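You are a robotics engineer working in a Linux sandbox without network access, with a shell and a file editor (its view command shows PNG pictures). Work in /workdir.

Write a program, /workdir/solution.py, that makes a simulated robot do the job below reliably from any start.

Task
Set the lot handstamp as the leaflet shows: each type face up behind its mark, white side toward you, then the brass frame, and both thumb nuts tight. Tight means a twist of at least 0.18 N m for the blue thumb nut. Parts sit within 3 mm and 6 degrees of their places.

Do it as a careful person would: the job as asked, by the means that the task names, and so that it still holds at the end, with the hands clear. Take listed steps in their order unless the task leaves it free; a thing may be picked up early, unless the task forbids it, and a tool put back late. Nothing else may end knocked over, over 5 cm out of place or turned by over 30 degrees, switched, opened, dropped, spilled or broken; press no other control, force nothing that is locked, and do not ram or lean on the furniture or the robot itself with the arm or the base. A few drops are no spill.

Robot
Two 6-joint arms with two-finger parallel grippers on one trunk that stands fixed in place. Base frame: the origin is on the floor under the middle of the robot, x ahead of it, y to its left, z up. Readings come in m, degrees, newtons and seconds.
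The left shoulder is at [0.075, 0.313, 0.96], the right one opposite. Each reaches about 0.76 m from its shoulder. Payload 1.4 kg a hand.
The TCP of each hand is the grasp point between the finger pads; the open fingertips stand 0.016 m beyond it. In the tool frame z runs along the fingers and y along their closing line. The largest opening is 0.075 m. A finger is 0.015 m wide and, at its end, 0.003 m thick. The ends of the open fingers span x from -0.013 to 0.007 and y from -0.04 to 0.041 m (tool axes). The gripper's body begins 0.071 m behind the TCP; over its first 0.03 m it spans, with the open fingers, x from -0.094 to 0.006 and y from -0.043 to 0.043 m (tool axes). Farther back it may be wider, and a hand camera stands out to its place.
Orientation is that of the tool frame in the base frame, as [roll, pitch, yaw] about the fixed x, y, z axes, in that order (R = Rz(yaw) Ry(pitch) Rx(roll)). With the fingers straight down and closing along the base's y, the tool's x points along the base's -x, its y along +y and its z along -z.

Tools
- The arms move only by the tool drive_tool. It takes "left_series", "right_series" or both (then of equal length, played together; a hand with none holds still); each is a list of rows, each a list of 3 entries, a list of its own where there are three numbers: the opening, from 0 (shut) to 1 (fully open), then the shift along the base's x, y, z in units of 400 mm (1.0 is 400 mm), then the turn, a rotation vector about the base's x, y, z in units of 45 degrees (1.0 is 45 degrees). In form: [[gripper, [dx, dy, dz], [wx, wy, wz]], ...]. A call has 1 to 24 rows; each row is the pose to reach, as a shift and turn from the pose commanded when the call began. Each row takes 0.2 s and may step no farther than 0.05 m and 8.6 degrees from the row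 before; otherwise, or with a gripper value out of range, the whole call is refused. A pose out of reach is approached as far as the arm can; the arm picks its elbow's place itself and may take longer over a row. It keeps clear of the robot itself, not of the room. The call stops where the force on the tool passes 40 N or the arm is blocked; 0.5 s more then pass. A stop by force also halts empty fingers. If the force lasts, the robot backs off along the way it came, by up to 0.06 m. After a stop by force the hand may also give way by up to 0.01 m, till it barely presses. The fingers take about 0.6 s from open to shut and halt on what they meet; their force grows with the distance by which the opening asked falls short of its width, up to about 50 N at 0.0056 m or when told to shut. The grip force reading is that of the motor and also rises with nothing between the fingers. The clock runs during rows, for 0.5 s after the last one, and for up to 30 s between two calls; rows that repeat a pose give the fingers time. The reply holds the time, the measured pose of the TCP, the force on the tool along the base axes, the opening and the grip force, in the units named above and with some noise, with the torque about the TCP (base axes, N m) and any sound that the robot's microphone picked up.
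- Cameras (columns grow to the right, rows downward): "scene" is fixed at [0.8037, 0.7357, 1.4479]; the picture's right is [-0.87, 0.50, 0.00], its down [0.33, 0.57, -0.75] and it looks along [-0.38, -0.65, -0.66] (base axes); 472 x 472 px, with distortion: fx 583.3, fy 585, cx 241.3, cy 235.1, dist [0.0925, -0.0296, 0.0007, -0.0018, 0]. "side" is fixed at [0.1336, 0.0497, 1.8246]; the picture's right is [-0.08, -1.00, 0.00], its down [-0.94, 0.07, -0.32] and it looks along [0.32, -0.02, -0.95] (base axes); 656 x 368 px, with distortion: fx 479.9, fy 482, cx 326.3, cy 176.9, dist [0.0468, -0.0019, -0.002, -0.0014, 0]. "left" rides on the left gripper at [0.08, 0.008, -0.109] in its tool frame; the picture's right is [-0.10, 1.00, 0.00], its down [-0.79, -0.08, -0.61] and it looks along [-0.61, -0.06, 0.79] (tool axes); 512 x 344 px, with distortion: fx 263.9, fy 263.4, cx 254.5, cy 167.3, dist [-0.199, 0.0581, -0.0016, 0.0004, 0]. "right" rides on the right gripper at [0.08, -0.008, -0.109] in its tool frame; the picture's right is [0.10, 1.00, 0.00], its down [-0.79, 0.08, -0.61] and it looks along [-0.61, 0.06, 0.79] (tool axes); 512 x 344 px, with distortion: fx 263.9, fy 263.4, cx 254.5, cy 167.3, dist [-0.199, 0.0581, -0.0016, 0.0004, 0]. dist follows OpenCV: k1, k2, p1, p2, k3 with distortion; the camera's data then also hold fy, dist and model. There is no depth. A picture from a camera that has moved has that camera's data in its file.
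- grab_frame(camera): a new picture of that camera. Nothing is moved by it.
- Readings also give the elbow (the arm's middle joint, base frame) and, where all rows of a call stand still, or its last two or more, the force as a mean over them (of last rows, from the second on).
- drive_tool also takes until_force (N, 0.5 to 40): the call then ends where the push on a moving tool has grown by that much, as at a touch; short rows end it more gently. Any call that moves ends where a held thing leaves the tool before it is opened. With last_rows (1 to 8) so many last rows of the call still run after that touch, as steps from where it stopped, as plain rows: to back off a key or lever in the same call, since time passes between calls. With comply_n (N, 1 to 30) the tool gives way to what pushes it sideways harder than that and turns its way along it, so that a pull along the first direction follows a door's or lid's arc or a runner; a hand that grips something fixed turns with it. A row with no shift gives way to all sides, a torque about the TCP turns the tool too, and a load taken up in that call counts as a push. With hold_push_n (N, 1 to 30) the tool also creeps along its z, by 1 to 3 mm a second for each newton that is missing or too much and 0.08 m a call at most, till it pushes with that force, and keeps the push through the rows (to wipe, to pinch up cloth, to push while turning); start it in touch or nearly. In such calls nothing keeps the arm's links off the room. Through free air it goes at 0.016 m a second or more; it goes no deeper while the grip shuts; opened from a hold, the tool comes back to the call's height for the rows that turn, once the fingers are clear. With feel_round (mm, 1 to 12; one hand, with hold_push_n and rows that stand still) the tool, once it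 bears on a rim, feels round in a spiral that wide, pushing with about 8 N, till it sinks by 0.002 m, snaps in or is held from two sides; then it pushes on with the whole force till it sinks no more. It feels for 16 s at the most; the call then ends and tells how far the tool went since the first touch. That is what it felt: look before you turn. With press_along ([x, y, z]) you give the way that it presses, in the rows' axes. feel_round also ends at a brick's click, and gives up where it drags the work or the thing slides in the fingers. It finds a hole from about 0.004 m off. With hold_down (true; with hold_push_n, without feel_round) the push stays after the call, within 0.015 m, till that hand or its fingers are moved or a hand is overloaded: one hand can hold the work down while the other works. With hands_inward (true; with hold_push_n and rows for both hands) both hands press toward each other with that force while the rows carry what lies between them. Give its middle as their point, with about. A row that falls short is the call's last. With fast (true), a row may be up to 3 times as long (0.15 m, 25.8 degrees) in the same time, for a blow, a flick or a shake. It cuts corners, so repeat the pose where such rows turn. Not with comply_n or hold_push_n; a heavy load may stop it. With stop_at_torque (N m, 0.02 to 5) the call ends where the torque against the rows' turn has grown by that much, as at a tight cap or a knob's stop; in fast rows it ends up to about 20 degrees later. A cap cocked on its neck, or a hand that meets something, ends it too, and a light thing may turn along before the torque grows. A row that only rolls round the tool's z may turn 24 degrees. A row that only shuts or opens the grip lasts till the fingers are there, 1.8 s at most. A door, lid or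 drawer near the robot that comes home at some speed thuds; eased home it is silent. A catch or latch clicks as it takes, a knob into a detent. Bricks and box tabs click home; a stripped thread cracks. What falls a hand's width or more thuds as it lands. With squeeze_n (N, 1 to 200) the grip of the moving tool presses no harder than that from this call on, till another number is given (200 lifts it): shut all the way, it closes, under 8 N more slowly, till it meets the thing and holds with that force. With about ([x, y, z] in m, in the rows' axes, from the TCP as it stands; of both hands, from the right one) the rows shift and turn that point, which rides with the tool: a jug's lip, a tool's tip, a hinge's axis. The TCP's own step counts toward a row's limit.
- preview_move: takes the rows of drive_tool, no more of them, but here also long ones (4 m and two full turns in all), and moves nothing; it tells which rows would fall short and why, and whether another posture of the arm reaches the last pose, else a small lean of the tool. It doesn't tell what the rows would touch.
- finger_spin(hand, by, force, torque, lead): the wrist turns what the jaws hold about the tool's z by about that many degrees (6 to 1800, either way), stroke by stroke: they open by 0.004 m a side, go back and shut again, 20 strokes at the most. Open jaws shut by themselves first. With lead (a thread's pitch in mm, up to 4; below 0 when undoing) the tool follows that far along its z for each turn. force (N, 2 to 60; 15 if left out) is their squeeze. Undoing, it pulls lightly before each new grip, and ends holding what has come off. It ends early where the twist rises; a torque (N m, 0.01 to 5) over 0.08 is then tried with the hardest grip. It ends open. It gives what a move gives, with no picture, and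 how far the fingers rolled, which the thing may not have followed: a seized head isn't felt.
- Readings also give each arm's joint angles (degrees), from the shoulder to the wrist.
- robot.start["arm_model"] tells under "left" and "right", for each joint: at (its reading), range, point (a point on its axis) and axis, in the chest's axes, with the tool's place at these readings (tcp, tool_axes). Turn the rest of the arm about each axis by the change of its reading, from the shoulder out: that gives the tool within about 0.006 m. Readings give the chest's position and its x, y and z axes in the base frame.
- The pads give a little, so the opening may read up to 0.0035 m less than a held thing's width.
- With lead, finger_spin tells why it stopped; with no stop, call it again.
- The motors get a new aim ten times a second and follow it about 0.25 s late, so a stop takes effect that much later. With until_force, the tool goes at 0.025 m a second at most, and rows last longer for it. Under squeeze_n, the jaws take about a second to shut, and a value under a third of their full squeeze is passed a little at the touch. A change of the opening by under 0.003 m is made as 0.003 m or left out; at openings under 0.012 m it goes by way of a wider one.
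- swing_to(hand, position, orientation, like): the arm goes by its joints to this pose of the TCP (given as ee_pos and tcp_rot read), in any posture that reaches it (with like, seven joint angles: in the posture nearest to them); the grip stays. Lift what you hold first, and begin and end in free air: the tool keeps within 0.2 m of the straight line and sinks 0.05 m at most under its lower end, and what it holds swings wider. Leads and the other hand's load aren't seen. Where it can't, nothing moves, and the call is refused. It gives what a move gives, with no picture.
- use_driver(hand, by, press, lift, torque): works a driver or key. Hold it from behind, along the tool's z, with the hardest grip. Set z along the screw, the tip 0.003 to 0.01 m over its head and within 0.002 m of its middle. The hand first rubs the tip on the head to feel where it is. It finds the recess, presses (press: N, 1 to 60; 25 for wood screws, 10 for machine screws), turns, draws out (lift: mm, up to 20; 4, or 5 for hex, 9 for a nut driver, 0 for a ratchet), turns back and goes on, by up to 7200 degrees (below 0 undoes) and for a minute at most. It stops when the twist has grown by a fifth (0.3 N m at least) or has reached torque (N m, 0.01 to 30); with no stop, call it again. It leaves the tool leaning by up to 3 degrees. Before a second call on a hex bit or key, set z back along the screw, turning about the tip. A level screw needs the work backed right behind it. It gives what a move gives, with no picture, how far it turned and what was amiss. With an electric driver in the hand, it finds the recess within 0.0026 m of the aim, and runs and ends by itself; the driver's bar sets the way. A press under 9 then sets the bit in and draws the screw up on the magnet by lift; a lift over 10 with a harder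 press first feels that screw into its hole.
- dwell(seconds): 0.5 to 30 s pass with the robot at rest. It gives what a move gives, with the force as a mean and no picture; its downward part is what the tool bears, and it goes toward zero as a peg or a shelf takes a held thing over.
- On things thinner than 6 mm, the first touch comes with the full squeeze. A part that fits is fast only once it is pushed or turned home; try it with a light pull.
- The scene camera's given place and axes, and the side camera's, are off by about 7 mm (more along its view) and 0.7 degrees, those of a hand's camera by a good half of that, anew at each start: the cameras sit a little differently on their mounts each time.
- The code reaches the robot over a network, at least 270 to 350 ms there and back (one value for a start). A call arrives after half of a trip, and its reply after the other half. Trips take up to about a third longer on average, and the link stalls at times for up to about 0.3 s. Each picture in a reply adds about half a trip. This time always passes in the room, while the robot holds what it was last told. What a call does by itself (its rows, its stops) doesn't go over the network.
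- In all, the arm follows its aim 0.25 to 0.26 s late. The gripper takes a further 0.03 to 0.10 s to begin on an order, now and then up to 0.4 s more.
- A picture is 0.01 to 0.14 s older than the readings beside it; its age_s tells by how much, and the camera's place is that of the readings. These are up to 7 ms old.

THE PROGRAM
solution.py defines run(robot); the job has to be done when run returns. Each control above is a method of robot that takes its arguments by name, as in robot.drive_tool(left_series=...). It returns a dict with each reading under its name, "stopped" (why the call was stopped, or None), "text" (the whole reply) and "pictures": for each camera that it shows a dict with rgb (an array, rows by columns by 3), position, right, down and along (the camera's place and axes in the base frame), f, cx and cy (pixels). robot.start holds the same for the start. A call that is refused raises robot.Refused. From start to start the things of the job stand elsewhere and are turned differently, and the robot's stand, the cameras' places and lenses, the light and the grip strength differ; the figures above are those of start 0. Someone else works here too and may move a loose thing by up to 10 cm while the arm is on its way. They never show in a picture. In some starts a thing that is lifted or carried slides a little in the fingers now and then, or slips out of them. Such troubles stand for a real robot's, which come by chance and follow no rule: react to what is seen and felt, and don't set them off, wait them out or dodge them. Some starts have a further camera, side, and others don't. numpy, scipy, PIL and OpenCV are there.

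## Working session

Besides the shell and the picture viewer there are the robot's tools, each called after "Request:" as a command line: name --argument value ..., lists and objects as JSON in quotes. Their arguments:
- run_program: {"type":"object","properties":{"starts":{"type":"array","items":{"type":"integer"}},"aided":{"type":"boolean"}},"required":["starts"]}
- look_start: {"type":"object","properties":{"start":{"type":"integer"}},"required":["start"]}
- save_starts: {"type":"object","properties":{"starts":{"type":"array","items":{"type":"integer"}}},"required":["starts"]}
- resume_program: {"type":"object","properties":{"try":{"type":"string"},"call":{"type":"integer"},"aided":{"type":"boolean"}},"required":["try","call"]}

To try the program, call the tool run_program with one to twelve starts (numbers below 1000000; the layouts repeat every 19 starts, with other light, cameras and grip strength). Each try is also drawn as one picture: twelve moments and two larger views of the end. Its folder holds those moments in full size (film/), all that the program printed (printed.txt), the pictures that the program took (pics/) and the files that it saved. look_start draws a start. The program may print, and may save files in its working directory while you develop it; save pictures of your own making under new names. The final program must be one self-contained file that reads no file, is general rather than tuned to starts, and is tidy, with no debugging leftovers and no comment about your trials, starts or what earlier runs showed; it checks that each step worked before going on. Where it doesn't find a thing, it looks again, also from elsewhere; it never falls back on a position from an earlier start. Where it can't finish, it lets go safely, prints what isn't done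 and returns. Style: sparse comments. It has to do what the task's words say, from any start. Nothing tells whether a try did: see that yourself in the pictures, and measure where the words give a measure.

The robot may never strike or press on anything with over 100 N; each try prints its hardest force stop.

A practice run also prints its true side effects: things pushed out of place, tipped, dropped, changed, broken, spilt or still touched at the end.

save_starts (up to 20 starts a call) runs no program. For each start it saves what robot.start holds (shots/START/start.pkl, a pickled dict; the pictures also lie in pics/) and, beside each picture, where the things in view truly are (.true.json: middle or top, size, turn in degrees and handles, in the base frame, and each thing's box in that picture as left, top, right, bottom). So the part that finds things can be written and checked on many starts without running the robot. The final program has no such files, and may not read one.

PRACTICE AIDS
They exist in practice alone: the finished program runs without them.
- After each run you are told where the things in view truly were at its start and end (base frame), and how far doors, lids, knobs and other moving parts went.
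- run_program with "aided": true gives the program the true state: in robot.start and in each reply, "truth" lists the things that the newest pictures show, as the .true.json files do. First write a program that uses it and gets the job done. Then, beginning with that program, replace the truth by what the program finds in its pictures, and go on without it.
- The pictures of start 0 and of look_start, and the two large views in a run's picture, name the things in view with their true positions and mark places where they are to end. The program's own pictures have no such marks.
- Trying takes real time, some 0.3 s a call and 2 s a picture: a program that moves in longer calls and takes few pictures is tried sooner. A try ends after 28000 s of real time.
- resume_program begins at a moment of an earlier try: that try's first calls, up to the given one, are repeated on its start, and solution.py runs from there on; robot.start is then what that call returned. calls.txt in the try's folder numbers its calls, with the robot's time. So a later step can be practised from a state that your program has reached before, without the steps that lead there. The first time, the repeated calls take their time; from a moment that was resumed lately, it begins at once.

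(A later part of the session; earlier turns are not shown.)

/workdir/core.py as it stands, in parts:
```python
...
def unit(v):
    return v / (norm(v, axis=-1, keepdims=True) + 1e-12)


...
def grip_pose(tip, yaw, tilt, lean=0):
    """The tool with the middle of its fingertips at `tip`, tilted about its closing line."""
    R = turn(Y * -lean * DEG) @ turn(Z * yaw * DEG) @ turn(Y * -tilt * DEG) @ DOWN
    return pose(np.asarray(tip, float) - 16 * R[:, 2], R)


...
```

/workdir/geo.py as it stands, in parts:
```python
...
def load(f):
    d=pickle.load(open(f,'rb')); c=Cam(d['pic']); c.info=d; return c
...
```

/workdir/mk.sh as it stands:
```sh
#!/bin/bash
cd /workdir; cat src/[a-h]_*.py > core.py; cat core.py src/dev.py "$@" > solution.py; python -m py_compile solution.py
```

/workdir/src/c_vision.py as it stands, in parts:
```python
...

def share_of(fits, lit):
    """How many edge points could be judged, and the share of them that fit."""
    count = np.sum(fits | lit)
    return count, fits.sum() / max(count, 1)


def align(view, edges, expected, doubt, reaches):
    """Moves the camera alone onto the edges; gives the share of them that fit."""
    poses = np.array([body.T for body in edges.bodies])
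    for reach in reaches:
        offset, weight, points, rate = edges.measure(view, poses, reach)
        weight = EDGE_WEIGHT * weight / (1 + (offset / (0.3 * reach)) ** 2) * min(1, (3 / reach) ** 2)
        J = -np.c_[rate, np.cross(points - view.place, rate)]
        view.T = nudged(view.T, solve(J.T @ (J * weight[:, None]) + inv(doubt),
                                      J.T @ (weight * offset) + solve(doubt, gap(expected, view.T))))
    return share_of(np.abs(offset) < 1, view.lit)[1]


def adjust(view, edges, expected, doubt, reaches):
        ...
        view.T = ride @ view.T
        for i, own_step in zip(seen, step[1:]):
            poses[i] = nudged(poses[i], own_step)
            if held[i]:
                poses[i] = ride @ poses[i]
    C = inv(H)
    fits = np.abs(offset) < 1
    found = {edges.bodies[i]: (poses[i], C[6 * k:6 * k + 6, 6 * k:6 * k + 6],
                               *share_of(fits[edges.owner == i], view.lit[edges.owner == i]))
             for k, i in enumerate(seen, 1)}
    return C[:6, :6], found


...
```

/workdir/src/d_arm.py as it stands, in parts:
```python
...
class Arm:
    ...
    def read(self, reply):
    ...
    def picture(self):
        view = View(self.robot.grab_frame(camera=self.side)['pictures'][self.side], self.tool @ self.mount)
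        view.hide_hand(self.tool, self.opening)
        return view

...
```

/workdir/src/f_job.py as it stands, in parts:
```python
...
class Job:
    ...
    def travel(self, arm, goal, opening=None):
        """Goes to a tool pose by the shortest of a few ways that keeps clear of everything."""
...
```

```bash
cd /workdir && cat src/f_job.py src/dev.py src/x2.py
```

```text
# --------------------------------------------------------------------- job

class Trouble(Exception):
    """A step did not work and has to be begun anew."""


class Job:
    def __init__(self, robot):
        self.robot = robot
        self.rng = np.random.default_rng(0)
        self.arms = [Arm(robot, side) for side in ('left', 'right')]
        self.board, self.block = make_board(), make_block()
        self.bodies = [self.board, self.block, make_leaflet()]
        self.active = None

    # Seeing

    def look(self, arm):
        """Takes a picture and updates the arm's calibration and the things in view."""
        view = self.view = arm.picture()
        expected, doubt = view.T, arm.camera_doubt()
        resting = Edges(view, self.bodies, 5, [body for body in self.bodies if body.holder is None])
        self.found = {}
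        if len(resting) < 30:
            return self.found
        best = align(view, resting, expected, doubt, (8, 5, 3, 2)), view.T
        for k in range(40):
            if best[0] > 0.7 - 0.005 * k:
                break
            view.T = nudged(expected, self.rng.multivariate_normal(np.zeros(6), doubt * (1 + k / 10)))
            best = max(best, (align(view, resting, expected, doubt, (12, 8, 5, 3, 2)), view.T), key=lambda b: b[0])
        self.share, view.T = best
        if self.share < 0.4:
            return self.found
        if arm.held:
            tool = view.T @ inv(arm.mount)
            arm.held.T = tool @ arm.grip
            A = lever(arm.held.T[:3, 3] - carried(tool, 10 * Z[None])[0]) @ np.kron(np.eye(2), tool[:3, :3])
            arm.held.doubt = A @ spread((0.7, 0.3, 0.7), (0.4, 1.5, 0.4)) @ A.T
        self.edges = Edges(view, self.bodies)
        camera_doubt, found = adjust(view, self.edges, expected, doubt, (5, 4, 3, 3, 2, 2))
        arm.learn(view.T, camera_doubt)
        for body, (T, body_doubt, count, share) in found.items():
            self.found[body] = count, share
            if count < 12 or share < 0.45 or body is self.board:
                continue
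            if body.holder:
                arm.grip = arm.mount @ inv(view.T) @ T
            else:
                body.T, body.doubt = T, (body_doubt + body.doubt) / 2
        arm.carry()
        return self.found

    # Moving

    def obstacles(self, *without):
        return Boxes([b for body in self.bodies if body.holder is None and body not in without
                      for b in body.solid.placed(body.T)])

    def travel(self, arm, goal, opening=None):
        """Goes to a tool pose by the shortest of a few ways that keeps clear of everything."""
        obstacles, start = self.obstacles(), arm.tool
        load = carried(arm.grip, outline_points(arm.held)) if arm.held else None
        width = max(arm.opening, opening or 0)
        if arm.joints_for(goal)[1] < 2 or clearance(obstacles, [goal], width, load)[0] < 0:
            raise Trouble('a pose is out of the %s hand\'s reach' % arm.side)
        best = None
        for level, back in itertools.product((0, 110, 150), (0, 40, 80, 130)):
            ends = [shifted(T, (-0.25 * rise, 0, rise)) for T in (start, goal) for rise in [max(level - T[2, 3], 0)]]
            vias = ends + [shifted(T, (-max(back + min(T[0, 3], 0), 0), 0, 0)) for T in ends]
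            q, room = arm.joints_for(np.array([vias[0], vias[2], vias[3], vias[1], goal]))
            knots = np.vstack([arm.joints, q[(room > 3) | (np.arange(5) == 4)]])
            path = arm.paced(knots)
            tools = arm.tools_at(path)
            free = clearance(obstacles, tools, width, load)
            needed = np.minimum.reduce([np.full(len(path), 14.0)] + [
                clearance(obstacles, [T], width, load)[0] - 1.5 + 0.2 * norm(tools[:, :3, 3] - T[:3, 3], axis=1)
                for T in (start, goal)])
            margin = (free - needed).min()
            if best is None or margin > best[0]:
                best = margin, path
            if margin >= 0:
                break
        if best[0] < -6:
            raise Trouble('no free way for the %s hand' % arm.side)
        if not arm.follow(best[1], opening):
            raise Trouble('the %s hand was stopped: %s' % (arm.side, arm.reply['stopped']))

    def settle(self, arm, goal, within, tries=3):
        """Repeats small moves till the readings put the tool at the goal."""
        for _ in range(tries):
            arm.slide(goal)
            if np.all(np.abs(gap(goal, arm.tool)[:3]) < within):
                return True
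        return False

    def park(self, arm):
        goal = arm.base @ pose((230, 480 * arm.mirror, 950), DOWN)
        if norm(gap(goal, arm.tool)[:3]) > 40:
            self.travel(arm, goal)

    def use(self, arm):
        if self.active is not arm:
            self.park(self.arms[1 - self.arms.index(arm)])
            self.active = arm

    # Planning

    def costs(self, arm, tools, openings, obstacles, spare):
        """How awkward each tool pose is to come down to; infinite where it can't be had."""
        room = arm.joints_for(np.array([tools, shifted(tools, Z * 45)]))[1].min(0)
        cost = np.where(room > 6, (np.maximum(24 - room, 0) / 9) ** 2, np.inf)
        for opening in np.unique(openings):
            some = np.flatnonzero((openings == opening) & np.isfinite(cost))
            free = clearance(obstacles, tools[some], opening)
            cost[some] += np.where(free > 0.2 * spare, 4 * np.maximum(1 - free / spare / 1.5, 0) ** 2, np.inf)
        return cost

    def pick_costs(self, arm, body, T):
        grips, widths, _ = grips_for(body)
        obstacles = self.obstacles(body)
        return sum(self.costs(arm, T @ grips, widths + extra, obstacles, 2.5) for extra in (14, 0)) / 2

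    def put_costs(self, arm, body, T):
        grips, widths, _ = grips_for(body)
        return self.costs(arm, T @ grips, widths - 1, self.obstacles(body), 2)

    # Handling

    def pick(self, arm, body, way):
        grips, widths, _ = grips_for(body)
        grip, width = grips[way], widths[way]
        self.use(arm)
        self.travel(arm, shifted(body.T @ grip, Z * 45), width + 14)
        self.look(arm)
        self.settle(arm, shifted(body.T @ grip, Z * 21), 2, 2)
        self.look(arm)
        self.settle(arm, body.T @ grip, 1.2)
        planned = inv(grip)
        step = gap(inv(arm.tool) @ body.T, planned) * (1, 0, 1, 0, 1, 0)
        arm.set_opening(0, squeeze_n={'type': 20, 'nut': 25, 'frame': 200}[body.kind])
        if abs(arm.opening - width) > 3.5:
            arm.set_opening(width + 14)
            raise Trouble('missed the ' + body.name)
        arm.held, body.holder, arm.grip = body, arm, nudged(planned, step)
        self.look(arm)
        arm.slide(shifted(arm.tool, Z * 45))
        self.look(arm)

    def release(self, arm, extra=9):
        body = arm.held
        arm.set_opening(arm.opening + extra)
        arm.held = body.holder = None
        body.doubt = spread((1, 1, 1), (1.5, 1.5, 2))

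    def work(self, arm, poses, pace):
        """Takes the held thing through some poses that may lie beyond what it touches."""
        tools = [arm.tool] + [T @ inv(arm.grip) for T in poses]
        paces = np.broadcast_to(pace, len(poses))
        return arm.follow(np.vstack([arm.line(a, b, p, False) for a, b, p in zip(tools, tools[1:], paces)]),
                          touching=True)

    def seat_type(self, arm, place):
        body = arm.held

        def at(x, y, z, tip=4):
            return self.block.T @ pose((x, place + y, SLOT_FLOOR + z), turn(Y * tip * DEG))

        def off():
            return (inv(at(0, 0, 0, 0)) @ body.T)[:3, 3]

        self.travel(arm, at(-2, 5, 44) @ inv(arm.grip))
        self.look(arm)
        for attempt in range(5):
            self.settle(arm, at(-2, 4, 17) @ inv(arm.grip), 1.5, 2)
            self.look(arm)
            press = 2 + attempt
            self.work(arm, [at(-2.5, -0.5 - attempt, 14), at(-2.5, -0.5 - attempt, 6), at(6 + attempt, -0.5 - attempt, 5),
                            at(2, -1, -press)], (3, 3, 2, 3))
            print('   in', off(), self.fz(arm))
            if off()[2] < 6.5:
                self.work(arm, [at(1, -1, -press, 0), at(0, -5, -press - 1, 0)], (4, 2))
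                self.look(arm)
                if abs(off()[2]) < 2.5 and abs(off()[1]) < 2.5:
                    break
        else:
            raise Trouble('the %s would not go into the slot' % body.name)
        self.release(arm)
        body.T = at(0, np.clip(off()[1], -1, 2), 0, 0)
        body.doubt = spread((0.2, 0.7, 0.1), 0.4)
        body.seated = True
        arm.slide(shifted(arm.tool, Z * 40))
        self.look(arm)


# ---- development harness
import pickle, time, sys, traceback
np.set_printoptions(precision=1, suppress=True, linewidth=170)
NAMES = {'letter l': 'L', 'letter o': 'O', 'letter t': 'T', 'letter e': 'E', 'letter f': 'F', 'figure one': '1', 'figure two': '2', 'figure three': '3', 'figure four': '4', 'figure five': '5', 'figure seven': '7', 'figure nine': '9'}
def s6(g): return '[%.1f %.1f %.1f | %.1f %.1f %.1f]' % (*g[:3], *(g[3:] / DEG))
def sp(T): return s6(gap(T, pose()))
class Proxy:
    def __init__(s, r): s.r = r; s.n = 0; s.start = r.start; s.Refused = r.Refused; s.log = []
    def __getattr__(s, k):
        f = getattr(s.r, k)
        def g(**kw):
            s.n += 1; out = f(**kw); s.last = out
            s.log.append((k, kw, {a: b for a, b in out.items() if a != 'pictures'}))
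            return out
        return g
def resume(robot, f):
    class U(pickle.Unpickler):
        def find_class(s, m, n): return globals()[n] if n in globals() and isinstance(globals()[n], type) else super().find_class(m, n)
    j, Dev.n = U(open('/workdir/runs/' + f, 'rb')).load(); j.robot = robot
    for a in j.arms: a.robot = robot
    return j
LOG = []
_follow = Arm.follow
def follow(self, path, opening=None, touching=False, **o):
    r0, a0, s0 = self.reading, self.aim, self.sag.copy(); d = _follow(self, path, opening, touching, **o)
    LOG.append(dict(side=self.side, r0=r0, a0=a0, sag=s0, path=path - self.offsets - self.slack, aim=self.aim, r=self.reading, touching=touching, done=d, held=self.held and self.held.kind))
    return d
Arm.follow = follow
def run(robot):
    p = Proxy(robot)
    try: main(p)
    except Exception: traceback.print_exc(file=sys.stdout)
    pickle.dump((LOG, p.log), open('log.pkl', 'wb'))
class Dev(Job):
    n = 0
    quiet = False
    def look(self, arm, *a, **k):
        before = arm.tool; self.share = 0; self.edges = None
        pre = dict(marks=self.block.print_edges, bodies={b.name: (b.T.copy(), b.doubt.copy(), b.holder is not None) for b in self.bodies}, tool=before, doubt=arm.camera_doubt(), mount=arm.mount, opening=arm.opening, side=arm.side)
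        F = super().look(arm, *a, **k); v = self.view; Dev.n += 1
        im = cv2.resize((255 * (v.rgb[:, :, ::-1] / 255) ** .7).astype(np.uint8), None, fx=2, fy=2, interpolation=cv2.INTER_CUBIC)
        if self.edges is not None and len(self.edges):
            e = self.edges; o, w, p, r = e.measure(v, np.array([b.T for b in e.bodies]), 2)
            for u, ok in zip(v.project(p), abs(o) < 1): cv2.circle(im, tuple((((u + .5) * 2 - .5) * 16).astype(int)), 8, (0, 255, 0) if ok else (255, 0, 255), -1, cv2.LINE_AA, 4)
        cv2.imwrite('k%03d.jpg' % Dev.n, im[::-1, ::-1])
        pre.update(pic=dict(rgb=v.rgb, f=v.focal[0], fy=v.focal[1], cx=v.centre[0], cy=v.centre[1], dist=v.dist), T=v.T, after={b.name: b.T.copy() for b in self.bodies})
        pickle.dump(pre, open('k%03d.pkl' % Dev.n, 'wb'))
        if not self.quiet: print('  k%03d %s t%.0f %.2f' % (Dev.n, arm.side[0], arm.reply['clock'], self.share), s6(gap(arm.tool, before)), ' '.join('%s:%d/%d' % (b.name.split()[-1], 100 * f[1], f[0]) for b, f in F.items() if b.kind != 'fixed' and norm(b.T[:3, 3] - arm.tool[:3, 3]) < 90 or b is self.block), ('held ' + sp(arm.held.T)) if arm.held else '')
        return F
    def boot(self, origin, extra=None):
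        P = {'L': (-45, 173), '2': (-45, 217), 'E': (-45, 261), '9': (-45, 305), 'F': (-45, -173), '1': (-45, -217), 'T': (-45, -261), 'O': (-45, -305), '4': (17, 173), '7': (17, 217), '3': (17, 261), '5': (17, 305)}
        self.types = {g: make_type(g, pose((*p, 0))) for g, p in P.items()}
        self.nuts = [make_nut('nut %d' % i, pose((*p, 0))) for i, p in enumerate(NUT_PLACES)]
        self.frame = make_frame(pose(FRAME_PLACE))
        self.bodies += list(self.types.values()) + self.nuts + [self.frame]
        for b in self.bodies:
            if extra and b.name in extra: b.T = extra[b.name]
        for a in self.arms:
            a.base = pose(-np.array(origin)); a.doubt[:3, :3] = np.eye(3) * 9
        for a in self.arms:
            self.use(a)
            shots = []
            for o in (75, 30):
                self.travel(a, grip_pose((-150, 170 * a.mirror, 120 if o > 50 else 90), 0, 10), o)
                shots.append((a.picture(), a.opening))
            sc, m = fit_mount(shots, a.mount, a.mirror, self.rng); print('mount', round(sc, 2), s6(gap(m, a.mount))); a.mount = m
            self.look(a)
            self.travel(a, grip_pose((-70, 110 * a.mirror, 100), 45 * -a.mirror, 10)); self.look(a)
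        self.travel(a, grip_pose((10, 0, 85), 0, 20), 75); self.look(a); self.look(a)
        self.block.print_edges = learn_marks(self.view, self.block); print('marks', len(self.block.print_edges)); self.look(a)
    def ck(self, name):
        r = self.robot; self.robot = None
        for a in self.arms: a.robot = None
        pickle.dump((self, Dev.n), open(name + '.ck', 'wb')); self.robot = r
        for a in self.arms: a.robot = r
        print('checkpoint', name, 'call', r.n)
    def choose(self, b, goal, pen=0):
        G, W, C = grips_for(b)
        cost = np.array([C + self.pick_costs(a, b, b.T) + self.put_costs(a, b, goal) + pen for a in self.arms])
        ai, k = np.unravel_index(cost.argmin(), cost.shape); a = self.arms[ai]; print(b.name, a.side, k, cost.min(1), sp(G[k] @ inv(pose(axes=DOWN))))
        assert np.isfinite(cost.min())
        return a, k
    def fz(self, a): return 'F%s M%s o%.1f f%.0f %s' % (a.reply[a.side + '_contact_force'], a.reply[a.side + '_wrist_torque'], a.opening, a.reply[a.side + '_finger_force'], a.reply['stopped'] or '')
import types as _t
sys.modules.setdefault(__name__, _t.ModuleType(__name__)).__dict__.update(globals())
def main(robot):
    j = Dev(robot); j.boot((428, 0, 722), {'nut 0': yawed((20, -176, 0), 29)}); j.quiet = True
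    for i, g in enumerate(LINE):
        b = j.types[g]; goal = j.block.T @ pose((0, (i - 3.5) * PITCH, SLOT_FLOOR))
        a, k = j.choose(b, goal, (grips_for(b)[1] < 15) * 50)
        j.pick(a, b, k); j.seat_type(a, (i - 3.5) * PITCH); print(' left at', s6(gap(b.T, goal)), j.found.get(b))
    j.quiet = False
    j.travel(a, grip_pose((10, 0, 95), 0, 20), 75); j.look(a); j.look(a)
    for g in LINE: print(g, sp(inv(j.block.T) @ j.types[g].T))
    j.ck('types')
    b = j.frame; goal = j.block.T @ pose((0, 0, BLOCK_TOP)); a, k = j.choose(b, goal)
    j.pick(a, b, k); print(j.fz(a), a.sag / DEG)
    j.travel(a, shifted(goal, Z * 45) @ inv(a.grip)); j.look(a)
    j.settle(a, shifted(goal, Z * 32) @ inv(a.grip), 1); j.look(a); print('hover', s6(gap(b.T, goal)), j.fz(a))
    j.settle(a, shifted(goal, Z * 31) @ inv(a.grip), 1); j.look(a); print('hover', s6(gap(b.T, goal)), j.fz(a))
    j.ck('hover')
    j.work(a, [shifted(goal, Z * 20)], 2); print('down', s6(gap(b.T, goal)), j.fz(a)); j.look(a)
    j.work(a, [shifted(goal, Z * 12)], 2); print('down', s6(gap(b.T, goal)), j.fz(a)); j.look(a)
```

View /workdir/start0/pics/000_scene.png

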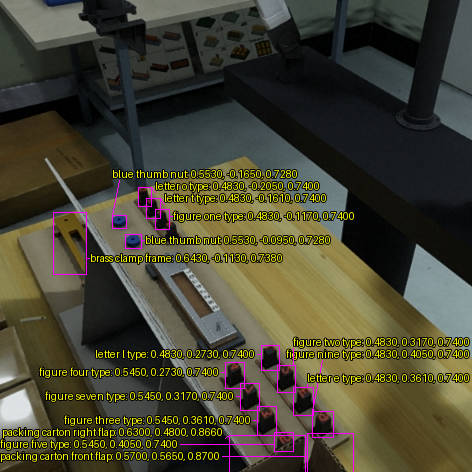

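```bash
cd /workdir && cat tmp/mm.py && ls shots/0 shots/0/pics runs/009_start10 runs/007_start10 && cat shots/0/pics/*scene*.true.json | head -60; for i in $(seq 0 18); do ls shots/$i/pics | grep -c side.png; done | tr '\n' ' '
```

```text
import sys,cv2,numpy as np
# mm.py out cols scale rot files...
out,cols,sc,rot=sys.argv[1],int(sys.argv[2]),float(sys.argv[3]),int(sys.argv[4])
ims=[]
for f in sys.argv[5:]:
    im=cv2.imread(f)
    if rot: im=im[::-1,::-1]
    im=cv2.resize(im,None,fx=sc,fy=sc,interpolation=cv2.INTER_CUBIC)
    cv2.putText(im,f.split('/')[-1],(5,18),0,0.55,(0,255,255),1)
    ims.append(im)
H=max(i.shape[0] for i in ims);W=max(i.shape[1] for i in ims)
rows=(len(ims)+cols-1)//cols
M=np.zeros((H*rows,W*cols,3),np.uint8)
for j,im in enumerate(ims): M[(j//cols)*H:(j//cols)*H+im.shape[0],(j%cols)*W:(j%cols)*W+im.shape[1]]=im
cv2.imwrite(out,M)
runs/007_start10:
calls.txt
film
film.png
k001.jpg
k001.pkl
k002.jpg
k002.pkl
k003.jpg
k003.pkl
k004.jpg
k004.pkl
k005.jpg
k005.pkl
k006.jpg
k006.pkl
k007.jpg
k007.pkl
k008.jpg
k008.pkl
k009.jpg
k009.pkl
k010.jpg
k010.pkl
k011.jpg
k011.pkl
k012.jpg
k012.pkl
k013.jpg
k013.pkl
k014.jpg
k014.pkl
k015.jpg
k015.pkl
k016.jpg
k016.pkl
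k017.jpg
k017.pkl
k018.jpg
k018.pkl
k019.jpg
k019.pkl
k020.jpg
k020.pkl
k021.jpg
k021.pkl
k022.jpg
k022.pkl
k023.jpg
k023.pkl
k024.jpg
k024.pkl
k025.jpg
k025.pkl
k026.jpg
k026.pkl
k027.jpg
k027.pkl
k028.jpg
k028.pkl
k029.jpg
k029.pkl
k030.jpg
k030.pkl
k031.jpg
k031.pkl
k032.jpg
k032.pkl
k033.jpg
k033.pkl
k034.jpg
k034.pkl
k035.jpg
k035.pkl
k036.jpg
k036.pkl
k037.jpg
k037.pkl
k038.jpg
k038.pkl
k039.jpg
k039.pkl
k040.jpg
k040.pkl
k041.jpg
k041.pkl
k042.jpg
k042.pkl
k043.jpg
k043.pkl
k044.jpg
k044.pkl
k045.jpg
k045.pkl
k046.jpg
k046.pkl
k047.jpg
k047.pkl
k048.jpg
k048.pkl
pics
printed.txt
solution.py

runs/009_start10:
calls.txt
film
film.png
k001.jpg
k001.pkl
k002.jpg
k002.pkl
k003.jpg
k003.pkl
k004.jpg
k004.pkl
k005.jpg
k005.pkl
k006.jpg
k006.pkl
k007.jpg
k007.pkl
k008.jpg
k008.pkl
k009.jpg
k009.pkl
k010.jpg
k010.pkl
k011.jpg
k011.pkl
k012.jpg
k012.pkl
k013.jpg
k013.pkl
k014.jpg
k014.pkl
k015.jpg
k015.pkl
k016.jpg
k016.pkl
k017.jpg
k017.pkl
log.pkl
pics
printed.txt
solution.py

shots/0:
pics
start.pkl

shots/0/pics:
000_left.json
000_left.png
000_left.true.json
000_right.json
000_right.png
000_right.true.json
000_scene.json
000_scene.png
000_scene.true.json
000_side.json
000_side.png
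000_side.true.json
{"time_s": 0.0, "things": [{"name": "figure nine type", "centre": [0.483, 0.405, 0.74], "size": [0.014, 0.024, 0.036], "yaw": -90.0, "tilt": 0, "foot_top_z": [0.722, 0.758], "box": [312, 411, 333, 437]}, {"name": "figure two type", "centre": [0.483, 0.317, 0.74], "size": [0.014, 0.024, 0.036], "yaw": -90.0, "tilt": 0, "foot_top_z": [0.722, 0.758], "box": [277, 365, 295, 392]}, {"name": "letter l type", "centre": [0.483, 0.273, 0.74], "size": [0.014, 0.024, 0.036], "yaw": -90.0, "tilt": 0, "foot_top_z": [0.722, 0.757], "box": [261, 345, 279, 370]}, {"name": "figure three type", "centre": [0.545, 0.361, 0.74], "size": [0.014, 0.024, 0.036], "yaw": -90.0, "tilt": 0, "foot_top_z": [0.722, 0.758], "box": [257, 406, 276, 435]}, {"name": "figure seven type", "centre": [0.545, 0.317, 0.74], "size": [0.014, 0.024, 0.036], "yaw": -90.0, "tilt": 0, "foot_top_z": [0.722, 0.757], "box": [240, 383, 259, 410]}, {"name": "figure four type", "centre": [0.545, 0.273, 0.74], "size": [0.014, 0.024, 0.036], "yaw": -90.0, "tilt": 0, "foot_top_z": [0.722, 0.757], "box": [225, 362, 244, 388]}, {"name": "letter t type", "centre": [0.483, -0.161, 0.74], "size": [0.014, 0.024, 0.036], "yaw": -90.0, "tilt": 0, "foot_top_z": [0.722, 0.757], "box": [146, 198, 160, 218]}, {"name": "letter o type", "centre": [0.483, -0.205, 0.74], "size": [0.014, 0.024, 0.036], "yaw": -90.0, "tilt": 0, "foot_top_z": [0.722, 0.758], "box": [138, 187, 151, 206]}, {"name": "brass clamp frame", "centre": [0.643, -0.113, 0.738], "size": [0.221, 0.04, 0.008], "yaw": -90.0, "tilt": 0, "foot_top_z": [0.734, 0.742], "box": [53, 212, 86, 274]}, {"name": "blue thumb nut", "centre": [0.553, -0.095, 0.728], "size": [0.027, 0.027, 0.013], "yaw": -90.0, "tilt": 0, "foot_top_z": [0.722, 0.735], "box": [125, 234, 141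, 248]}, {"name": "blue thumb nut", "centre": [0.553, -0.165, 0.728], "size": [0.027, 0.027, 0.013], "yaw": -90.0, "tilt": 0, "foot_top_z": [0.722, 0.735], "box": [112, 215, 126, 228]}, {"name": "packing carton front flap", "centre": [0.57, 0.565, 0.87], "handles": [[0.568, 0.565, 0.892]], "moves": "turns", "axis": [0.0, -1.0, 0.0], "pivot": [0.573, 0.565, 0.842], "now": 6.0, "shut_open": [-90.0, 60.0], "box": [307, 433, 353, 479]}, {"name": "letter e type", "centre": [0.483, 0.361, 0.74], "size": [0.014, 0.024, 0.036], "yaw": -90.0, "tilt": 0, "foot_top_z": [0.722, 0.757], "box": [293, 387, 313, 415]}, {"name": "figure five type", "centre": [0.545, 0.405, 0.74], "size": [0.014, 0.024, 0.036], "yaw": -90.0, "tilt": 0, "foot_top_z": [0.722, 0.758], "box": [274, 432, 293, 451]}, {"name": "packing carton right flap", "centre": [0.63, 0.48, 0.866], "handles": [[0.63, 0.478, 0.888]], "moves": "turns", "axis": [1.0, 0.0, 0.0], "pivot": [0.63, 0.483, 0.837], "now": 5.0, "shut_open": [-90.0, 60.0], "box": [229, 435, 305, 478]}, {"name": "figure one type", "centre": [0.483, -0.117, 0.74], "size": [0.014, 0.024, 0.036], "yaw": -90.0, "tilt": 0, "foot_top_z": [0.722, 0.757], "box": [155, 209, 169, 229]}]}1 1 1 1 1 1 1 1 1 1 1 1 1 1 1 1 1 1 1 
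```

```bash
cd /workdir && python - <<'E'
import pickle
for i in range(19):
    s=pickle.load(open(f'shots/{i}/start.pkl','rb'))
    print(i,list(s['pictures']),[p['rgb'].shape[:2] for p in s['pictures'].values()],[round(float(x),2) for x in s['pictures']['scene']['position']], s['left_ee_pos'], s['right_ee_pos'])
print(s.keys()); print(s['pictures']['scene'].keys())
E
python tmp/mm.py tmp/m1.png 5 0.8 0 $(for i in $(seq 0 18); do echo shots/$i/pics/000_scene.png; done)
```

```text
0 ['scene', 'right', 'left', 'side'] [(472, 472), (344, 512), (344, 512), (368, 656)] [0.8, 0.74, 1.45] [0.2322, 0.4981, 0.9773] [0.3608, -0.4726, 0.9446]
1 ['scene', 'right', 'left', 'side'] [(472, 472), (344, 512), (344, 512), (368, 656)] [0.14, -0.55, 1.7] [0.3677, 0.4692, 0.9452] [0.2783, -0.575, 0.9466]
2 ['scene', 'right', 'left', 'side'] [(472, 472), (344, 512), (344, 512), (368, 656)] [0.76, 0.29, 1.56] [0.3133, 0.1122, 0.9896] [0.2402, -0.4878, 0.9949]
3 ['scene', 'right', 'left', 'side'] [(472, 472), (344, 512), (344, 512), (368, 656)] [-0.36, -0.77, 1.6] [0.2853, 0.5711, 0.9468] [0.363, -0.4747, 0.9455]
4 ['scene', 'right', 'left', 'side'] [(472, 472), (344, 512), (344, 512), (368, 656)] [0.82, -0.22, 1.69] [0.3543, 0.488, 0.9459] [0.3391, -0.2007, 0.945]
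5 ['scene', 'right', 'left', 'side'] [(472, 472), (344, 512), (344, 512), (368, 656)] [-0.02, -0.41, 1.67] [0.2922, 0.41, 0.9807] [0.3535, -0.2594, 0.9452]
6 ['scene', 'right', 'left', 'side'] [(472, 472), (344, 512), (344, 512), (368, 656)] [0.37, -0.69, 1.59] [0.2969, 0.41, 0.9666] [0.2189, -0.509, 0.9938]
7 ['scene', 'right', 'left', 'side'] [(472, 472), (344, 512), (344, 512), (368, 656)] [0.72, -1.02, 1.61] [0.3728, 0.4531, 0.945] [0.2905, -0.2656, 0.9992]
8 ['scene', 'right', 'left', 'side'] [(472, 472), (344, 512), (344, 512), (368, 656)] [0.62, 0.54, 1.57] [0.3576, 0.1666, 0.9461] [0.2779, -0.4433, 0.9902]
9 ['scene', 'right', 'left', 'side'] [(472, 472), (344, 512), (344, 512), (368, 656)] [0.65, -0.54, 1.57] [0.2822, 0.4355, 0.9739] [0.2901, -0.1659, 1.0097]
10 ['scene', 'right', 'left', 'side'] [(472, 472), (344, 512), (344, 512), (368, 656)] [0.05, 0.67, 1.35] [0.3609, 0.1608, 0.9455] [0.3114, -0.1162, 0.9456]
11 ['scene', 'right', 'left', 'side'] [(472, 472), (344, 512), (344, 512), (368, 656)] [0.65, -0.87, 1.4] [0.2914, 0.4199, 0.9645] [0.2775, -0.573, 0.9469]
12 ['scene', 'right', 'left', 'side'] [(472, 472), (344, 512), (344, 512), (368, 656)] [0.41, -0.61, 1.64] [0.2645, 0.458, 1.008] [0.2601, -0.4634, 0.9939]
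13 ['scene', 'right', 'left', 'side'] [(472, 472), (344, 512), (344, 512), (368, 656)] [0.12, -0.5, 1.69] [0.2497, 0.4793, 0.9943] [0.3465, -0.5035, 0.9471]
14 ['scene', 'right', 'left', 'side'] [(472, 472), (344, 512), (344, 512), (368, 656)] [0.06, -0.46, 1.65] [0.3089, 0.5457, 0.9468] [0.2764, -0.4454, 1.018]
15 ['scene', 'right', 'left', 'side'] [(472, 472), (344, 512), (344, 512), (368, 656)] [0.74, -0.46, 1.62] [0.3677, 0.1502, 0.9457] [0.2607, -0.4656, 0.9848]
16 ['scene', 'right', 'left', 'side'] [(472, 472), (344, 512), (344, 512), (368, 656)] [0.06, 0.48, 1.68] [0.2328, 0.4937, 0.9791] [0.3628, -0.4772, 0.9466]
17 ['scene', 'right', 'left', 'side'] [(472, 472), (344, 512), (344, 512), (368, 656)] [-0.14, -0.83, 1.77] [0.2492, 0.48, 0.9999] [0.3463, -0.4995, 0.9457]
18 ['scene', 'right', 'left', 'side'] [(472, 472), (344, 512), (344, 512), (368, 656)] [0.32, -0.53, 1.65] [0.2502, 0.4839, 0.969] [0.2763, -0.4421, 0.976]
dict_keys(['stopped', 'text', 'clock', 'left_ee_pos', 'left_tcp_rot', 'left_contact_force', 'left_wrist_torque', 'left_opening', 'left_finger_force', 'left_joint angles', 'left_elbow', 'right_ee_pos', 'right_tcp_rot', 'right_contact_force', 'right_wrist_torque', 'right_opening', 'right_finger_force', 'right_joint angles', 'right_elbow', 'chest position', 'chest axes', 'pictures', 'arm_model'])
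dict_keys(['position', 'right', 'down', 'along', 'f', 'cx', 'cy', 'fy', 'dist', 'model', 'age_s', 'rgb'])
```

View /workdir/tmp/m1.png

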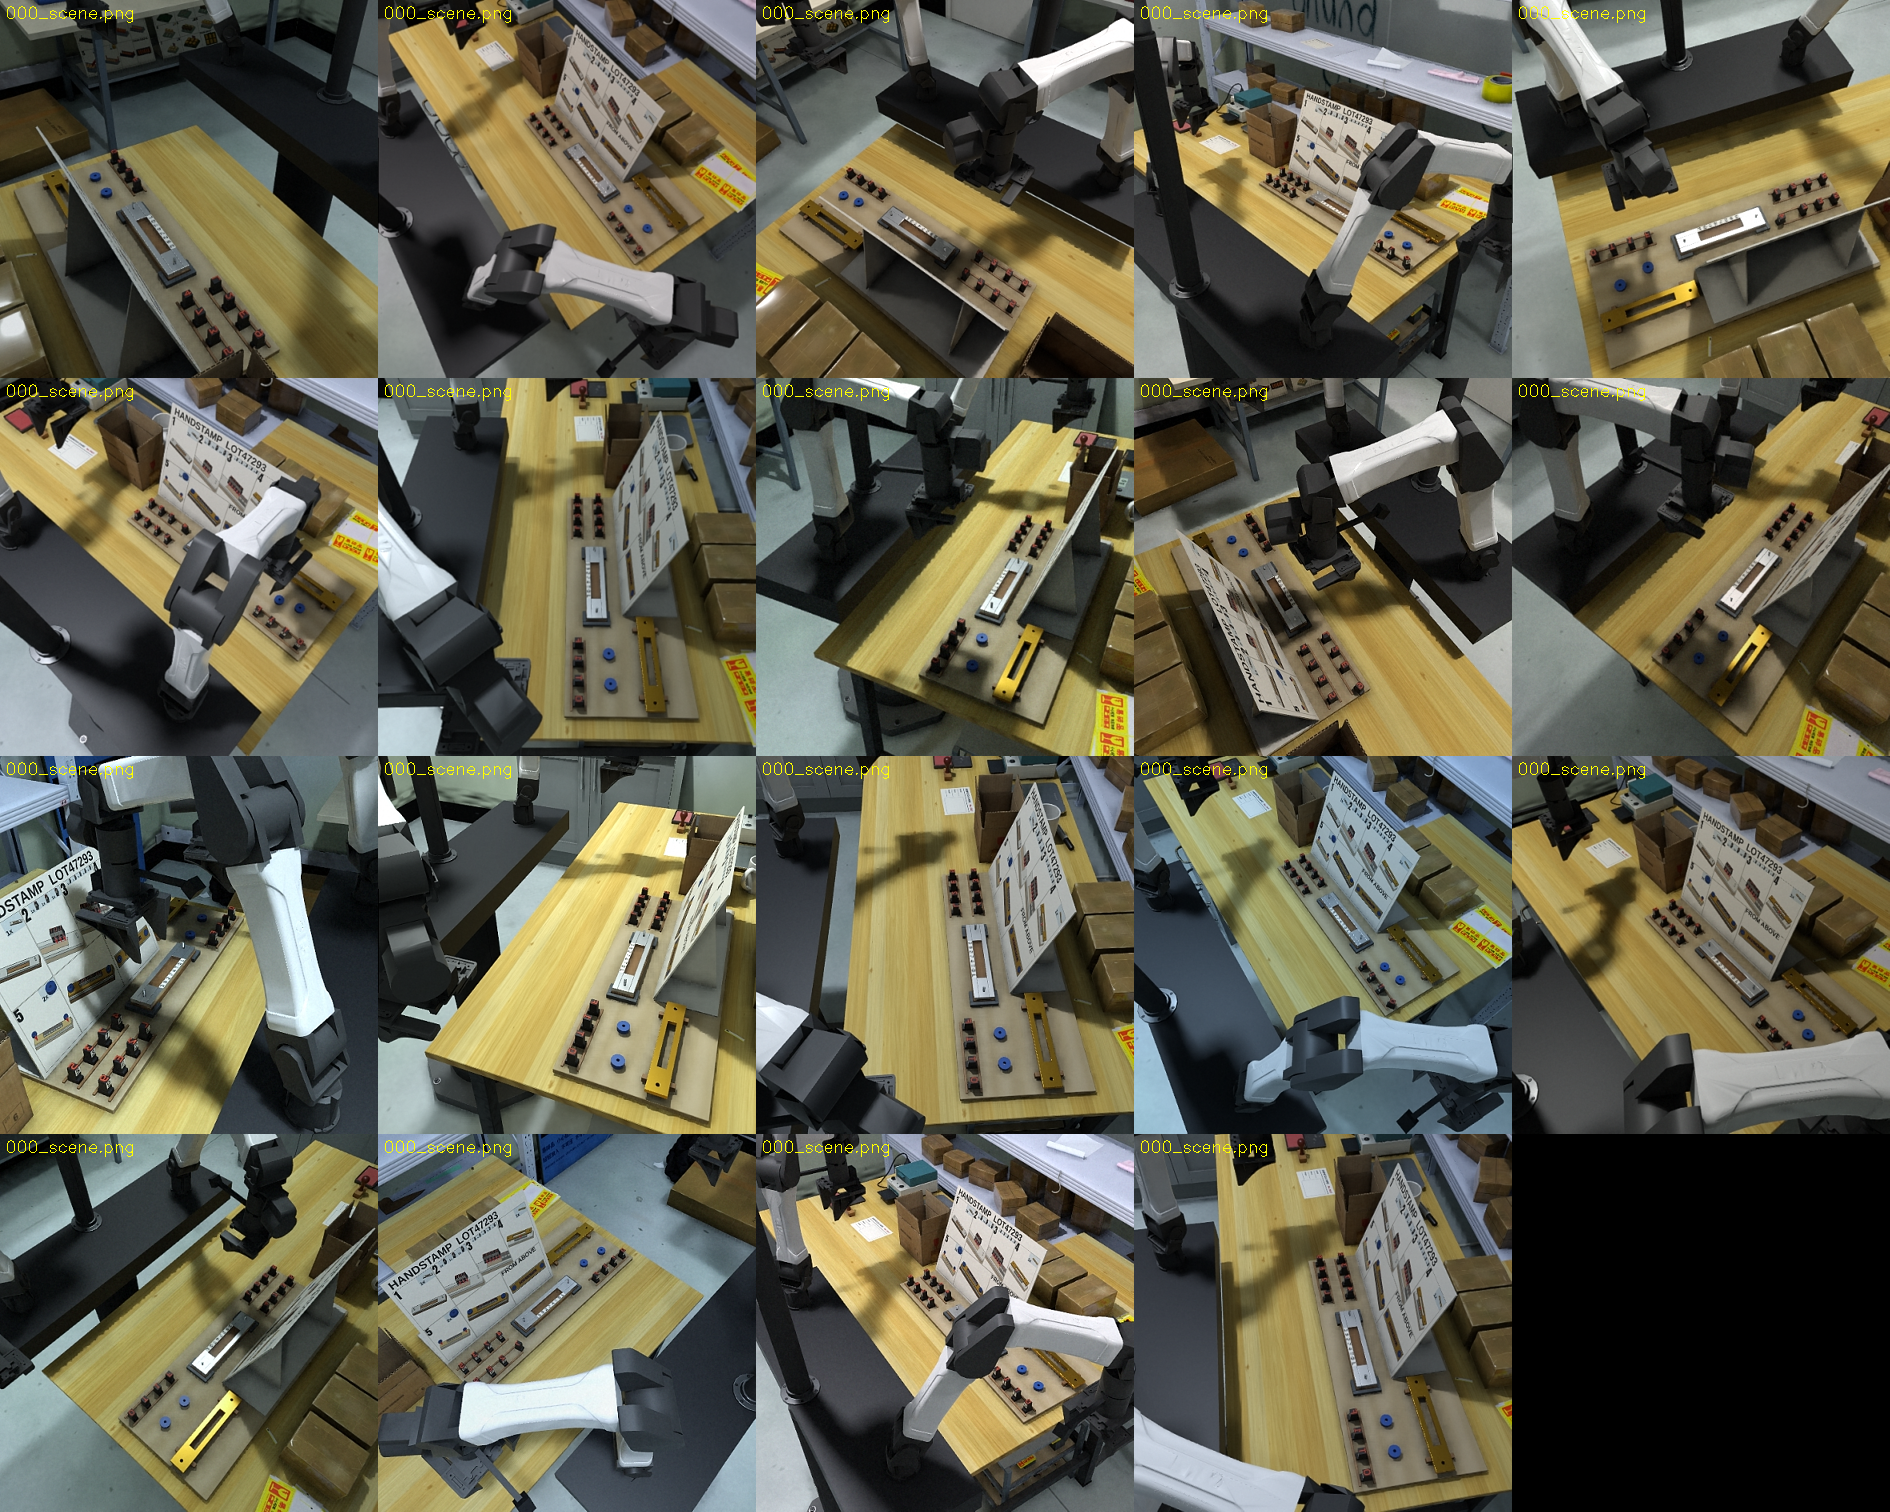

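```bash
cd /workdir && python tmp/mm.py tmp/m1.png 2 0.9 0 runs/009_start10/k00[1-6].jpg && head -20 runs/009_start10/printed.txt
```

```text
mount 0.72 [2.6 -2.5 -2.9 | 0.2 -0.1 0.2]
  k001 l t8 0.79 [1.2 7.1 -0.8 | 2.1 1.1 -2.7] block:85/186 
  k002 l t12 0.88 [2.7 1.9 0.9 | 0.3 -0.4 0.1] block:98/172 
mount 0.67 [1.6 -1.4 4.6 | 0.3 -0.1 0.2]
  k003 r t22 0.40 [-0.8 -30.5 -0.1 | -3.8 0.7 0.9] block:55/186 
  k004 r t27 0.56 [1.0 5.5 -1.8 | 1.6 0.1 1.5] block:76/213 
  k005 r t31 0.64 [-0.7 5.5 -1.5 | 0.0 0.1 0.8] block:68/442 
  k006 r t31 0.65 [0.1 0.6 0.0 | -0.1 0.1 -0.0] block:66/446 
marks 104
  k007 r t31 0.68 [0.1 0.3 0.0 | -0.1 0.0 -0.0] block:72/550 
type L left 197 [0.3 1.9] [-0.0 1.7 36.7 | -7.9 -7.9 -89.8]
   in [-1.2 -1.7  0.6] F[-3.0, 2.9, 0.3] M[0.0, -0.04, 0.0] o15.6 f15 
 left at [-0.0 0.4 0.0 | -0.1 0.4 -0.1] (np.int64(58), np.float64(0.6379310344827587))
type O right 83 [inf 0.3] [0.0 2.0 36.5 | 0.0 0.0 90.0]
Traceback (most recent call last):
  File "solution.py", line 1012, in run
    try: main(p)
         ~~~~^^^
  File "solution.py", line 1072, in main
    j.pick(a, b, k); j.seat_type(a, (i - 3.5) * PITCH); print(' left at', s6(gap(b.T, goal)), j.found.get(b))
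```

View /workdir/tmp/m1.png

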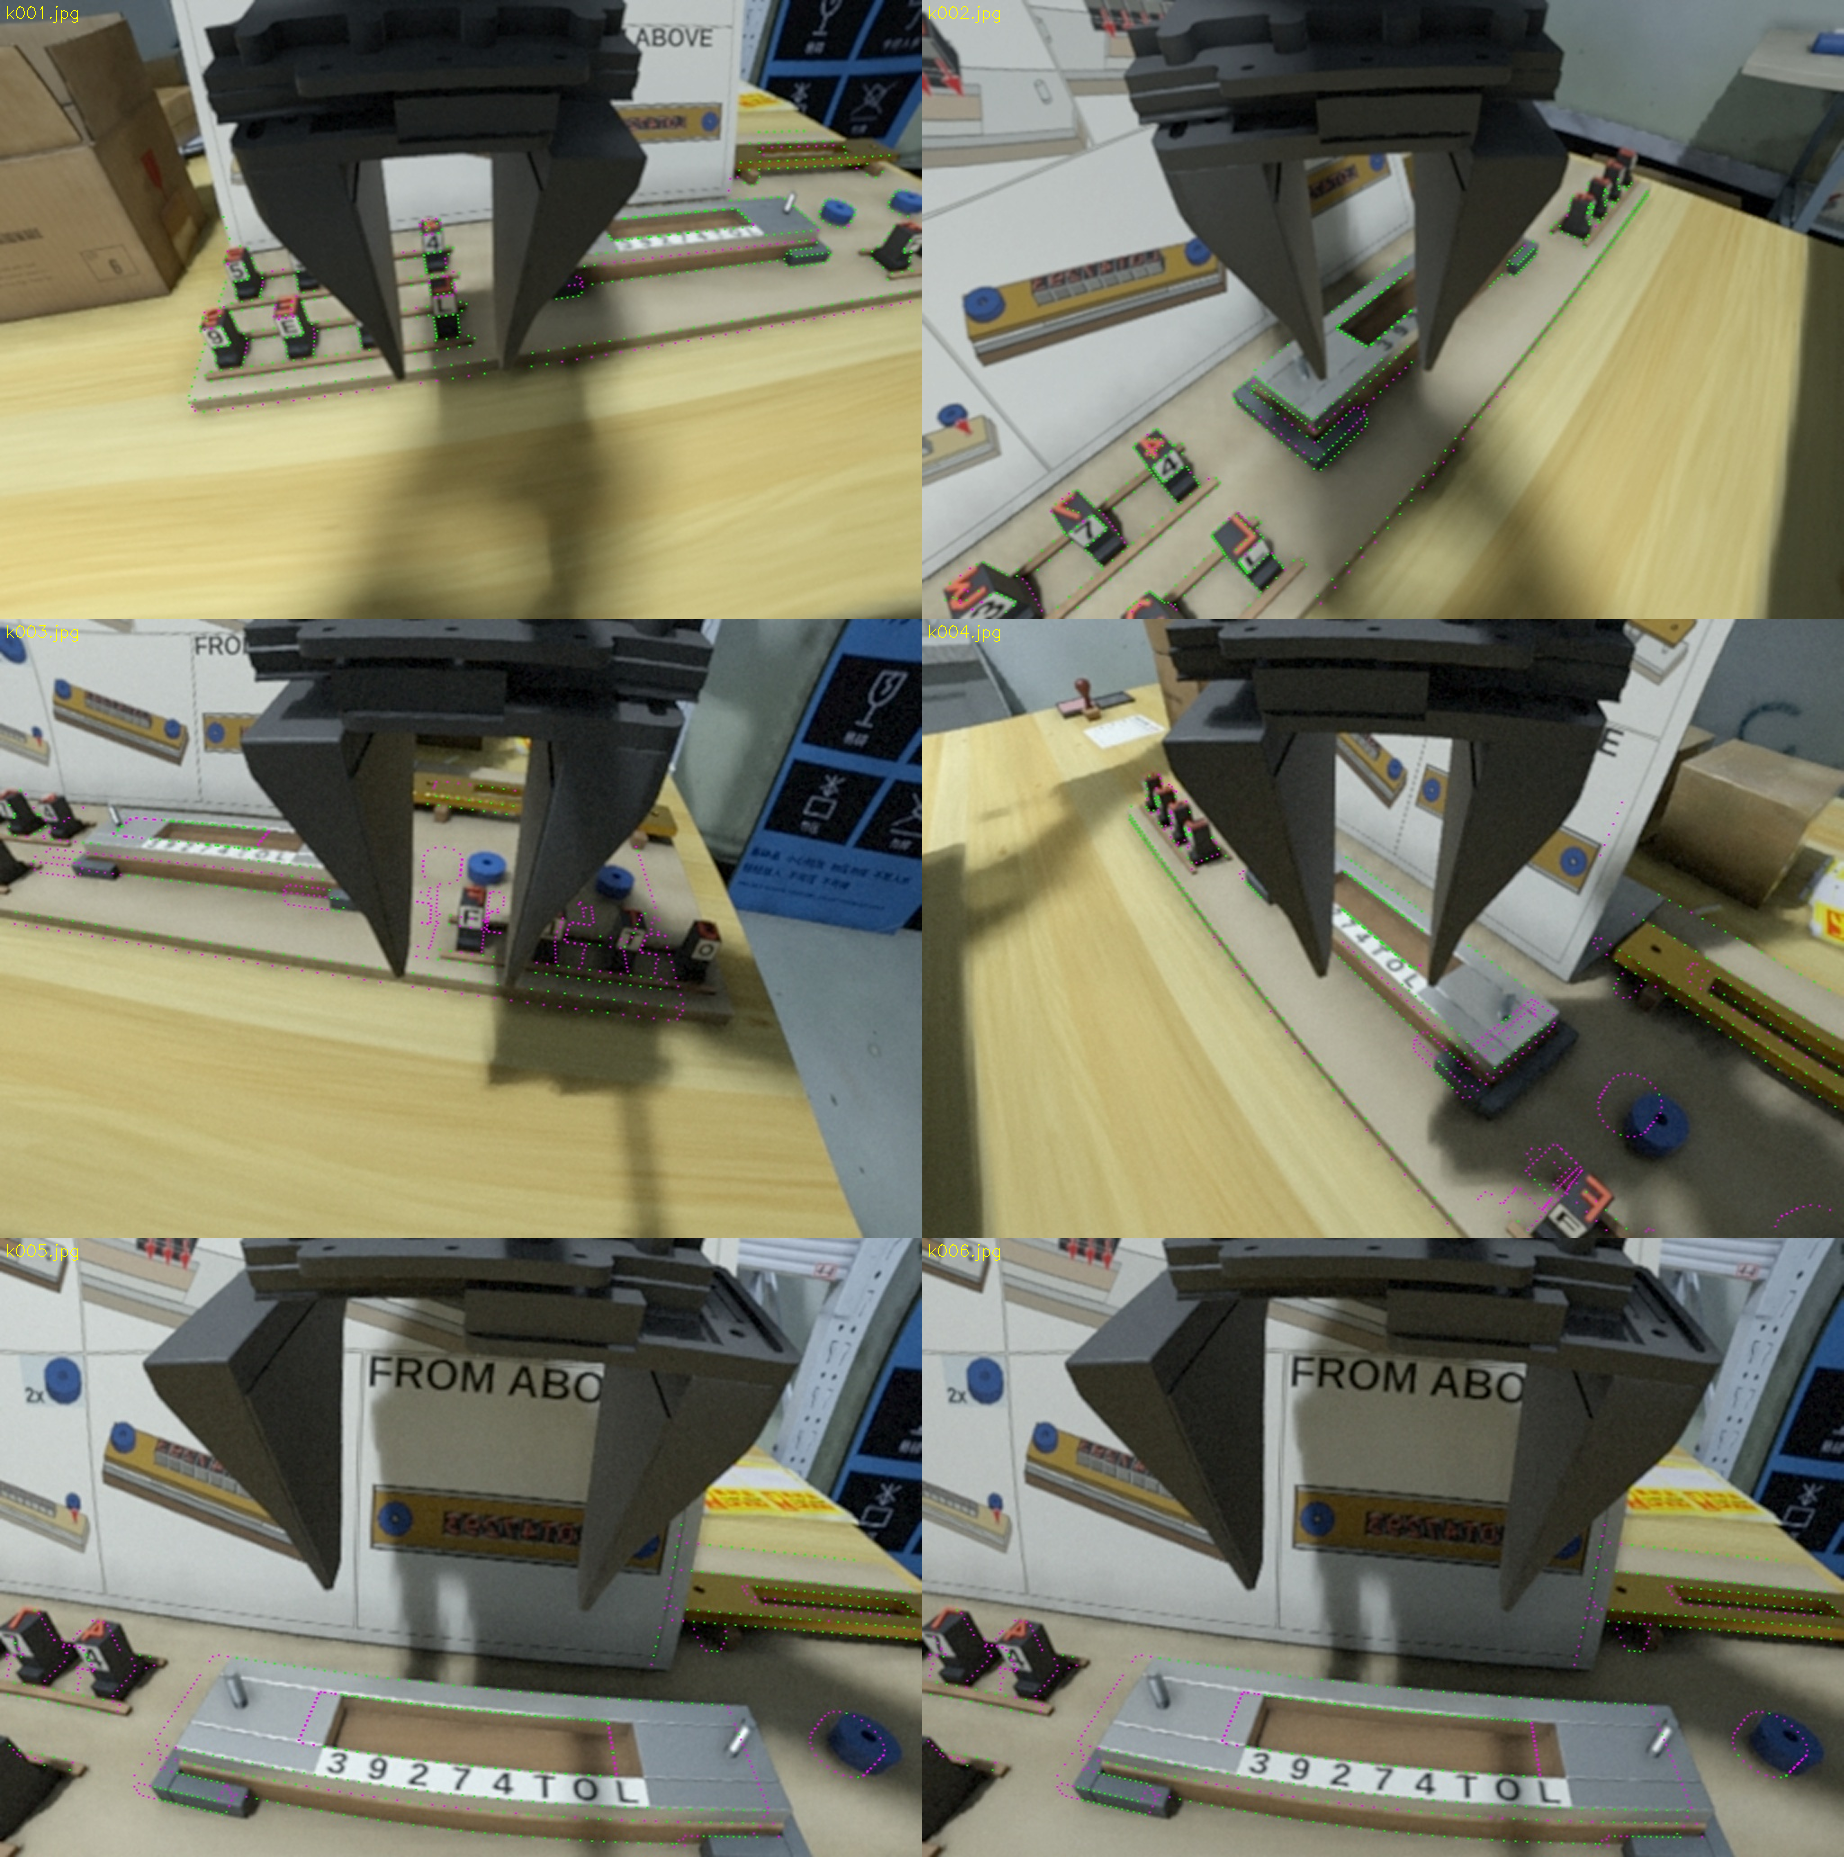

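```bash
cd /workdir && python - <<'E'
import re
p='src/c_vision.py'; s=open(p).read()
s=s.replace('''def share_of(fits, lit):
    """How many edge points could be judged, and the share of them that fit."""
    count = np.sum(fits | lit)
    return count, fits.sum() / max(count, 1)
''','''def share_of(fits, lit, rate):
    """How many edge points could be judged, and the share that fit in the worse direction."""
    judged = fits | lit
    tells = unit(rate[:, :2]) ** 2
    return judged.sum(), ((fits @ tells + 2 * fits.sum() / max(judged.sum(), 1)) / (judged @ tells + 2)).min()
''')
s=s.replace("return share_of(np.abs(offset) < 1, view.lit)[1]","return share_of(np.abs(offset) < 1, view.lit, rate)[1]")
s=s.replace("*share_of(fits[edges.owner == i], view.lit[edges.owner == i]))","*share_of(*(a[edges.owner == i] for a in (fits, view.lit, rate))))")
open(p,'w').write(s)
p='src/dev.py'; s=open(p).read()
s=s.replace('''            for o in (75, 30):
                self.travel(a, grip_pose((-150, 170 * a.mirror, 120 if o > 50 else 90), 0, 10), o)
                shots.append((a.picture(), a.opening))
''','''            for o in (30, 75):
                self.travel(a, grip_pose((-20, 220 * a.mirror, 110) if o > 50 else (-150, 170 * a.mirror, 110), 0, 12), o)
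                shots.append((a.picture(), a.opening))
''')
open(p,'w').write(s)
p='src/f_job.py'; s=open(p).read()
s=s.replace("for k in range(40):\n            if best[0] > 0.7 - 0.005 * k:","for k in range(60):\n            if best[0] > 0.7 - 0.004 * k:")
open(p,'w').write(s)
E
./mk.sh src/x2.py
```

```text
(no output)
```

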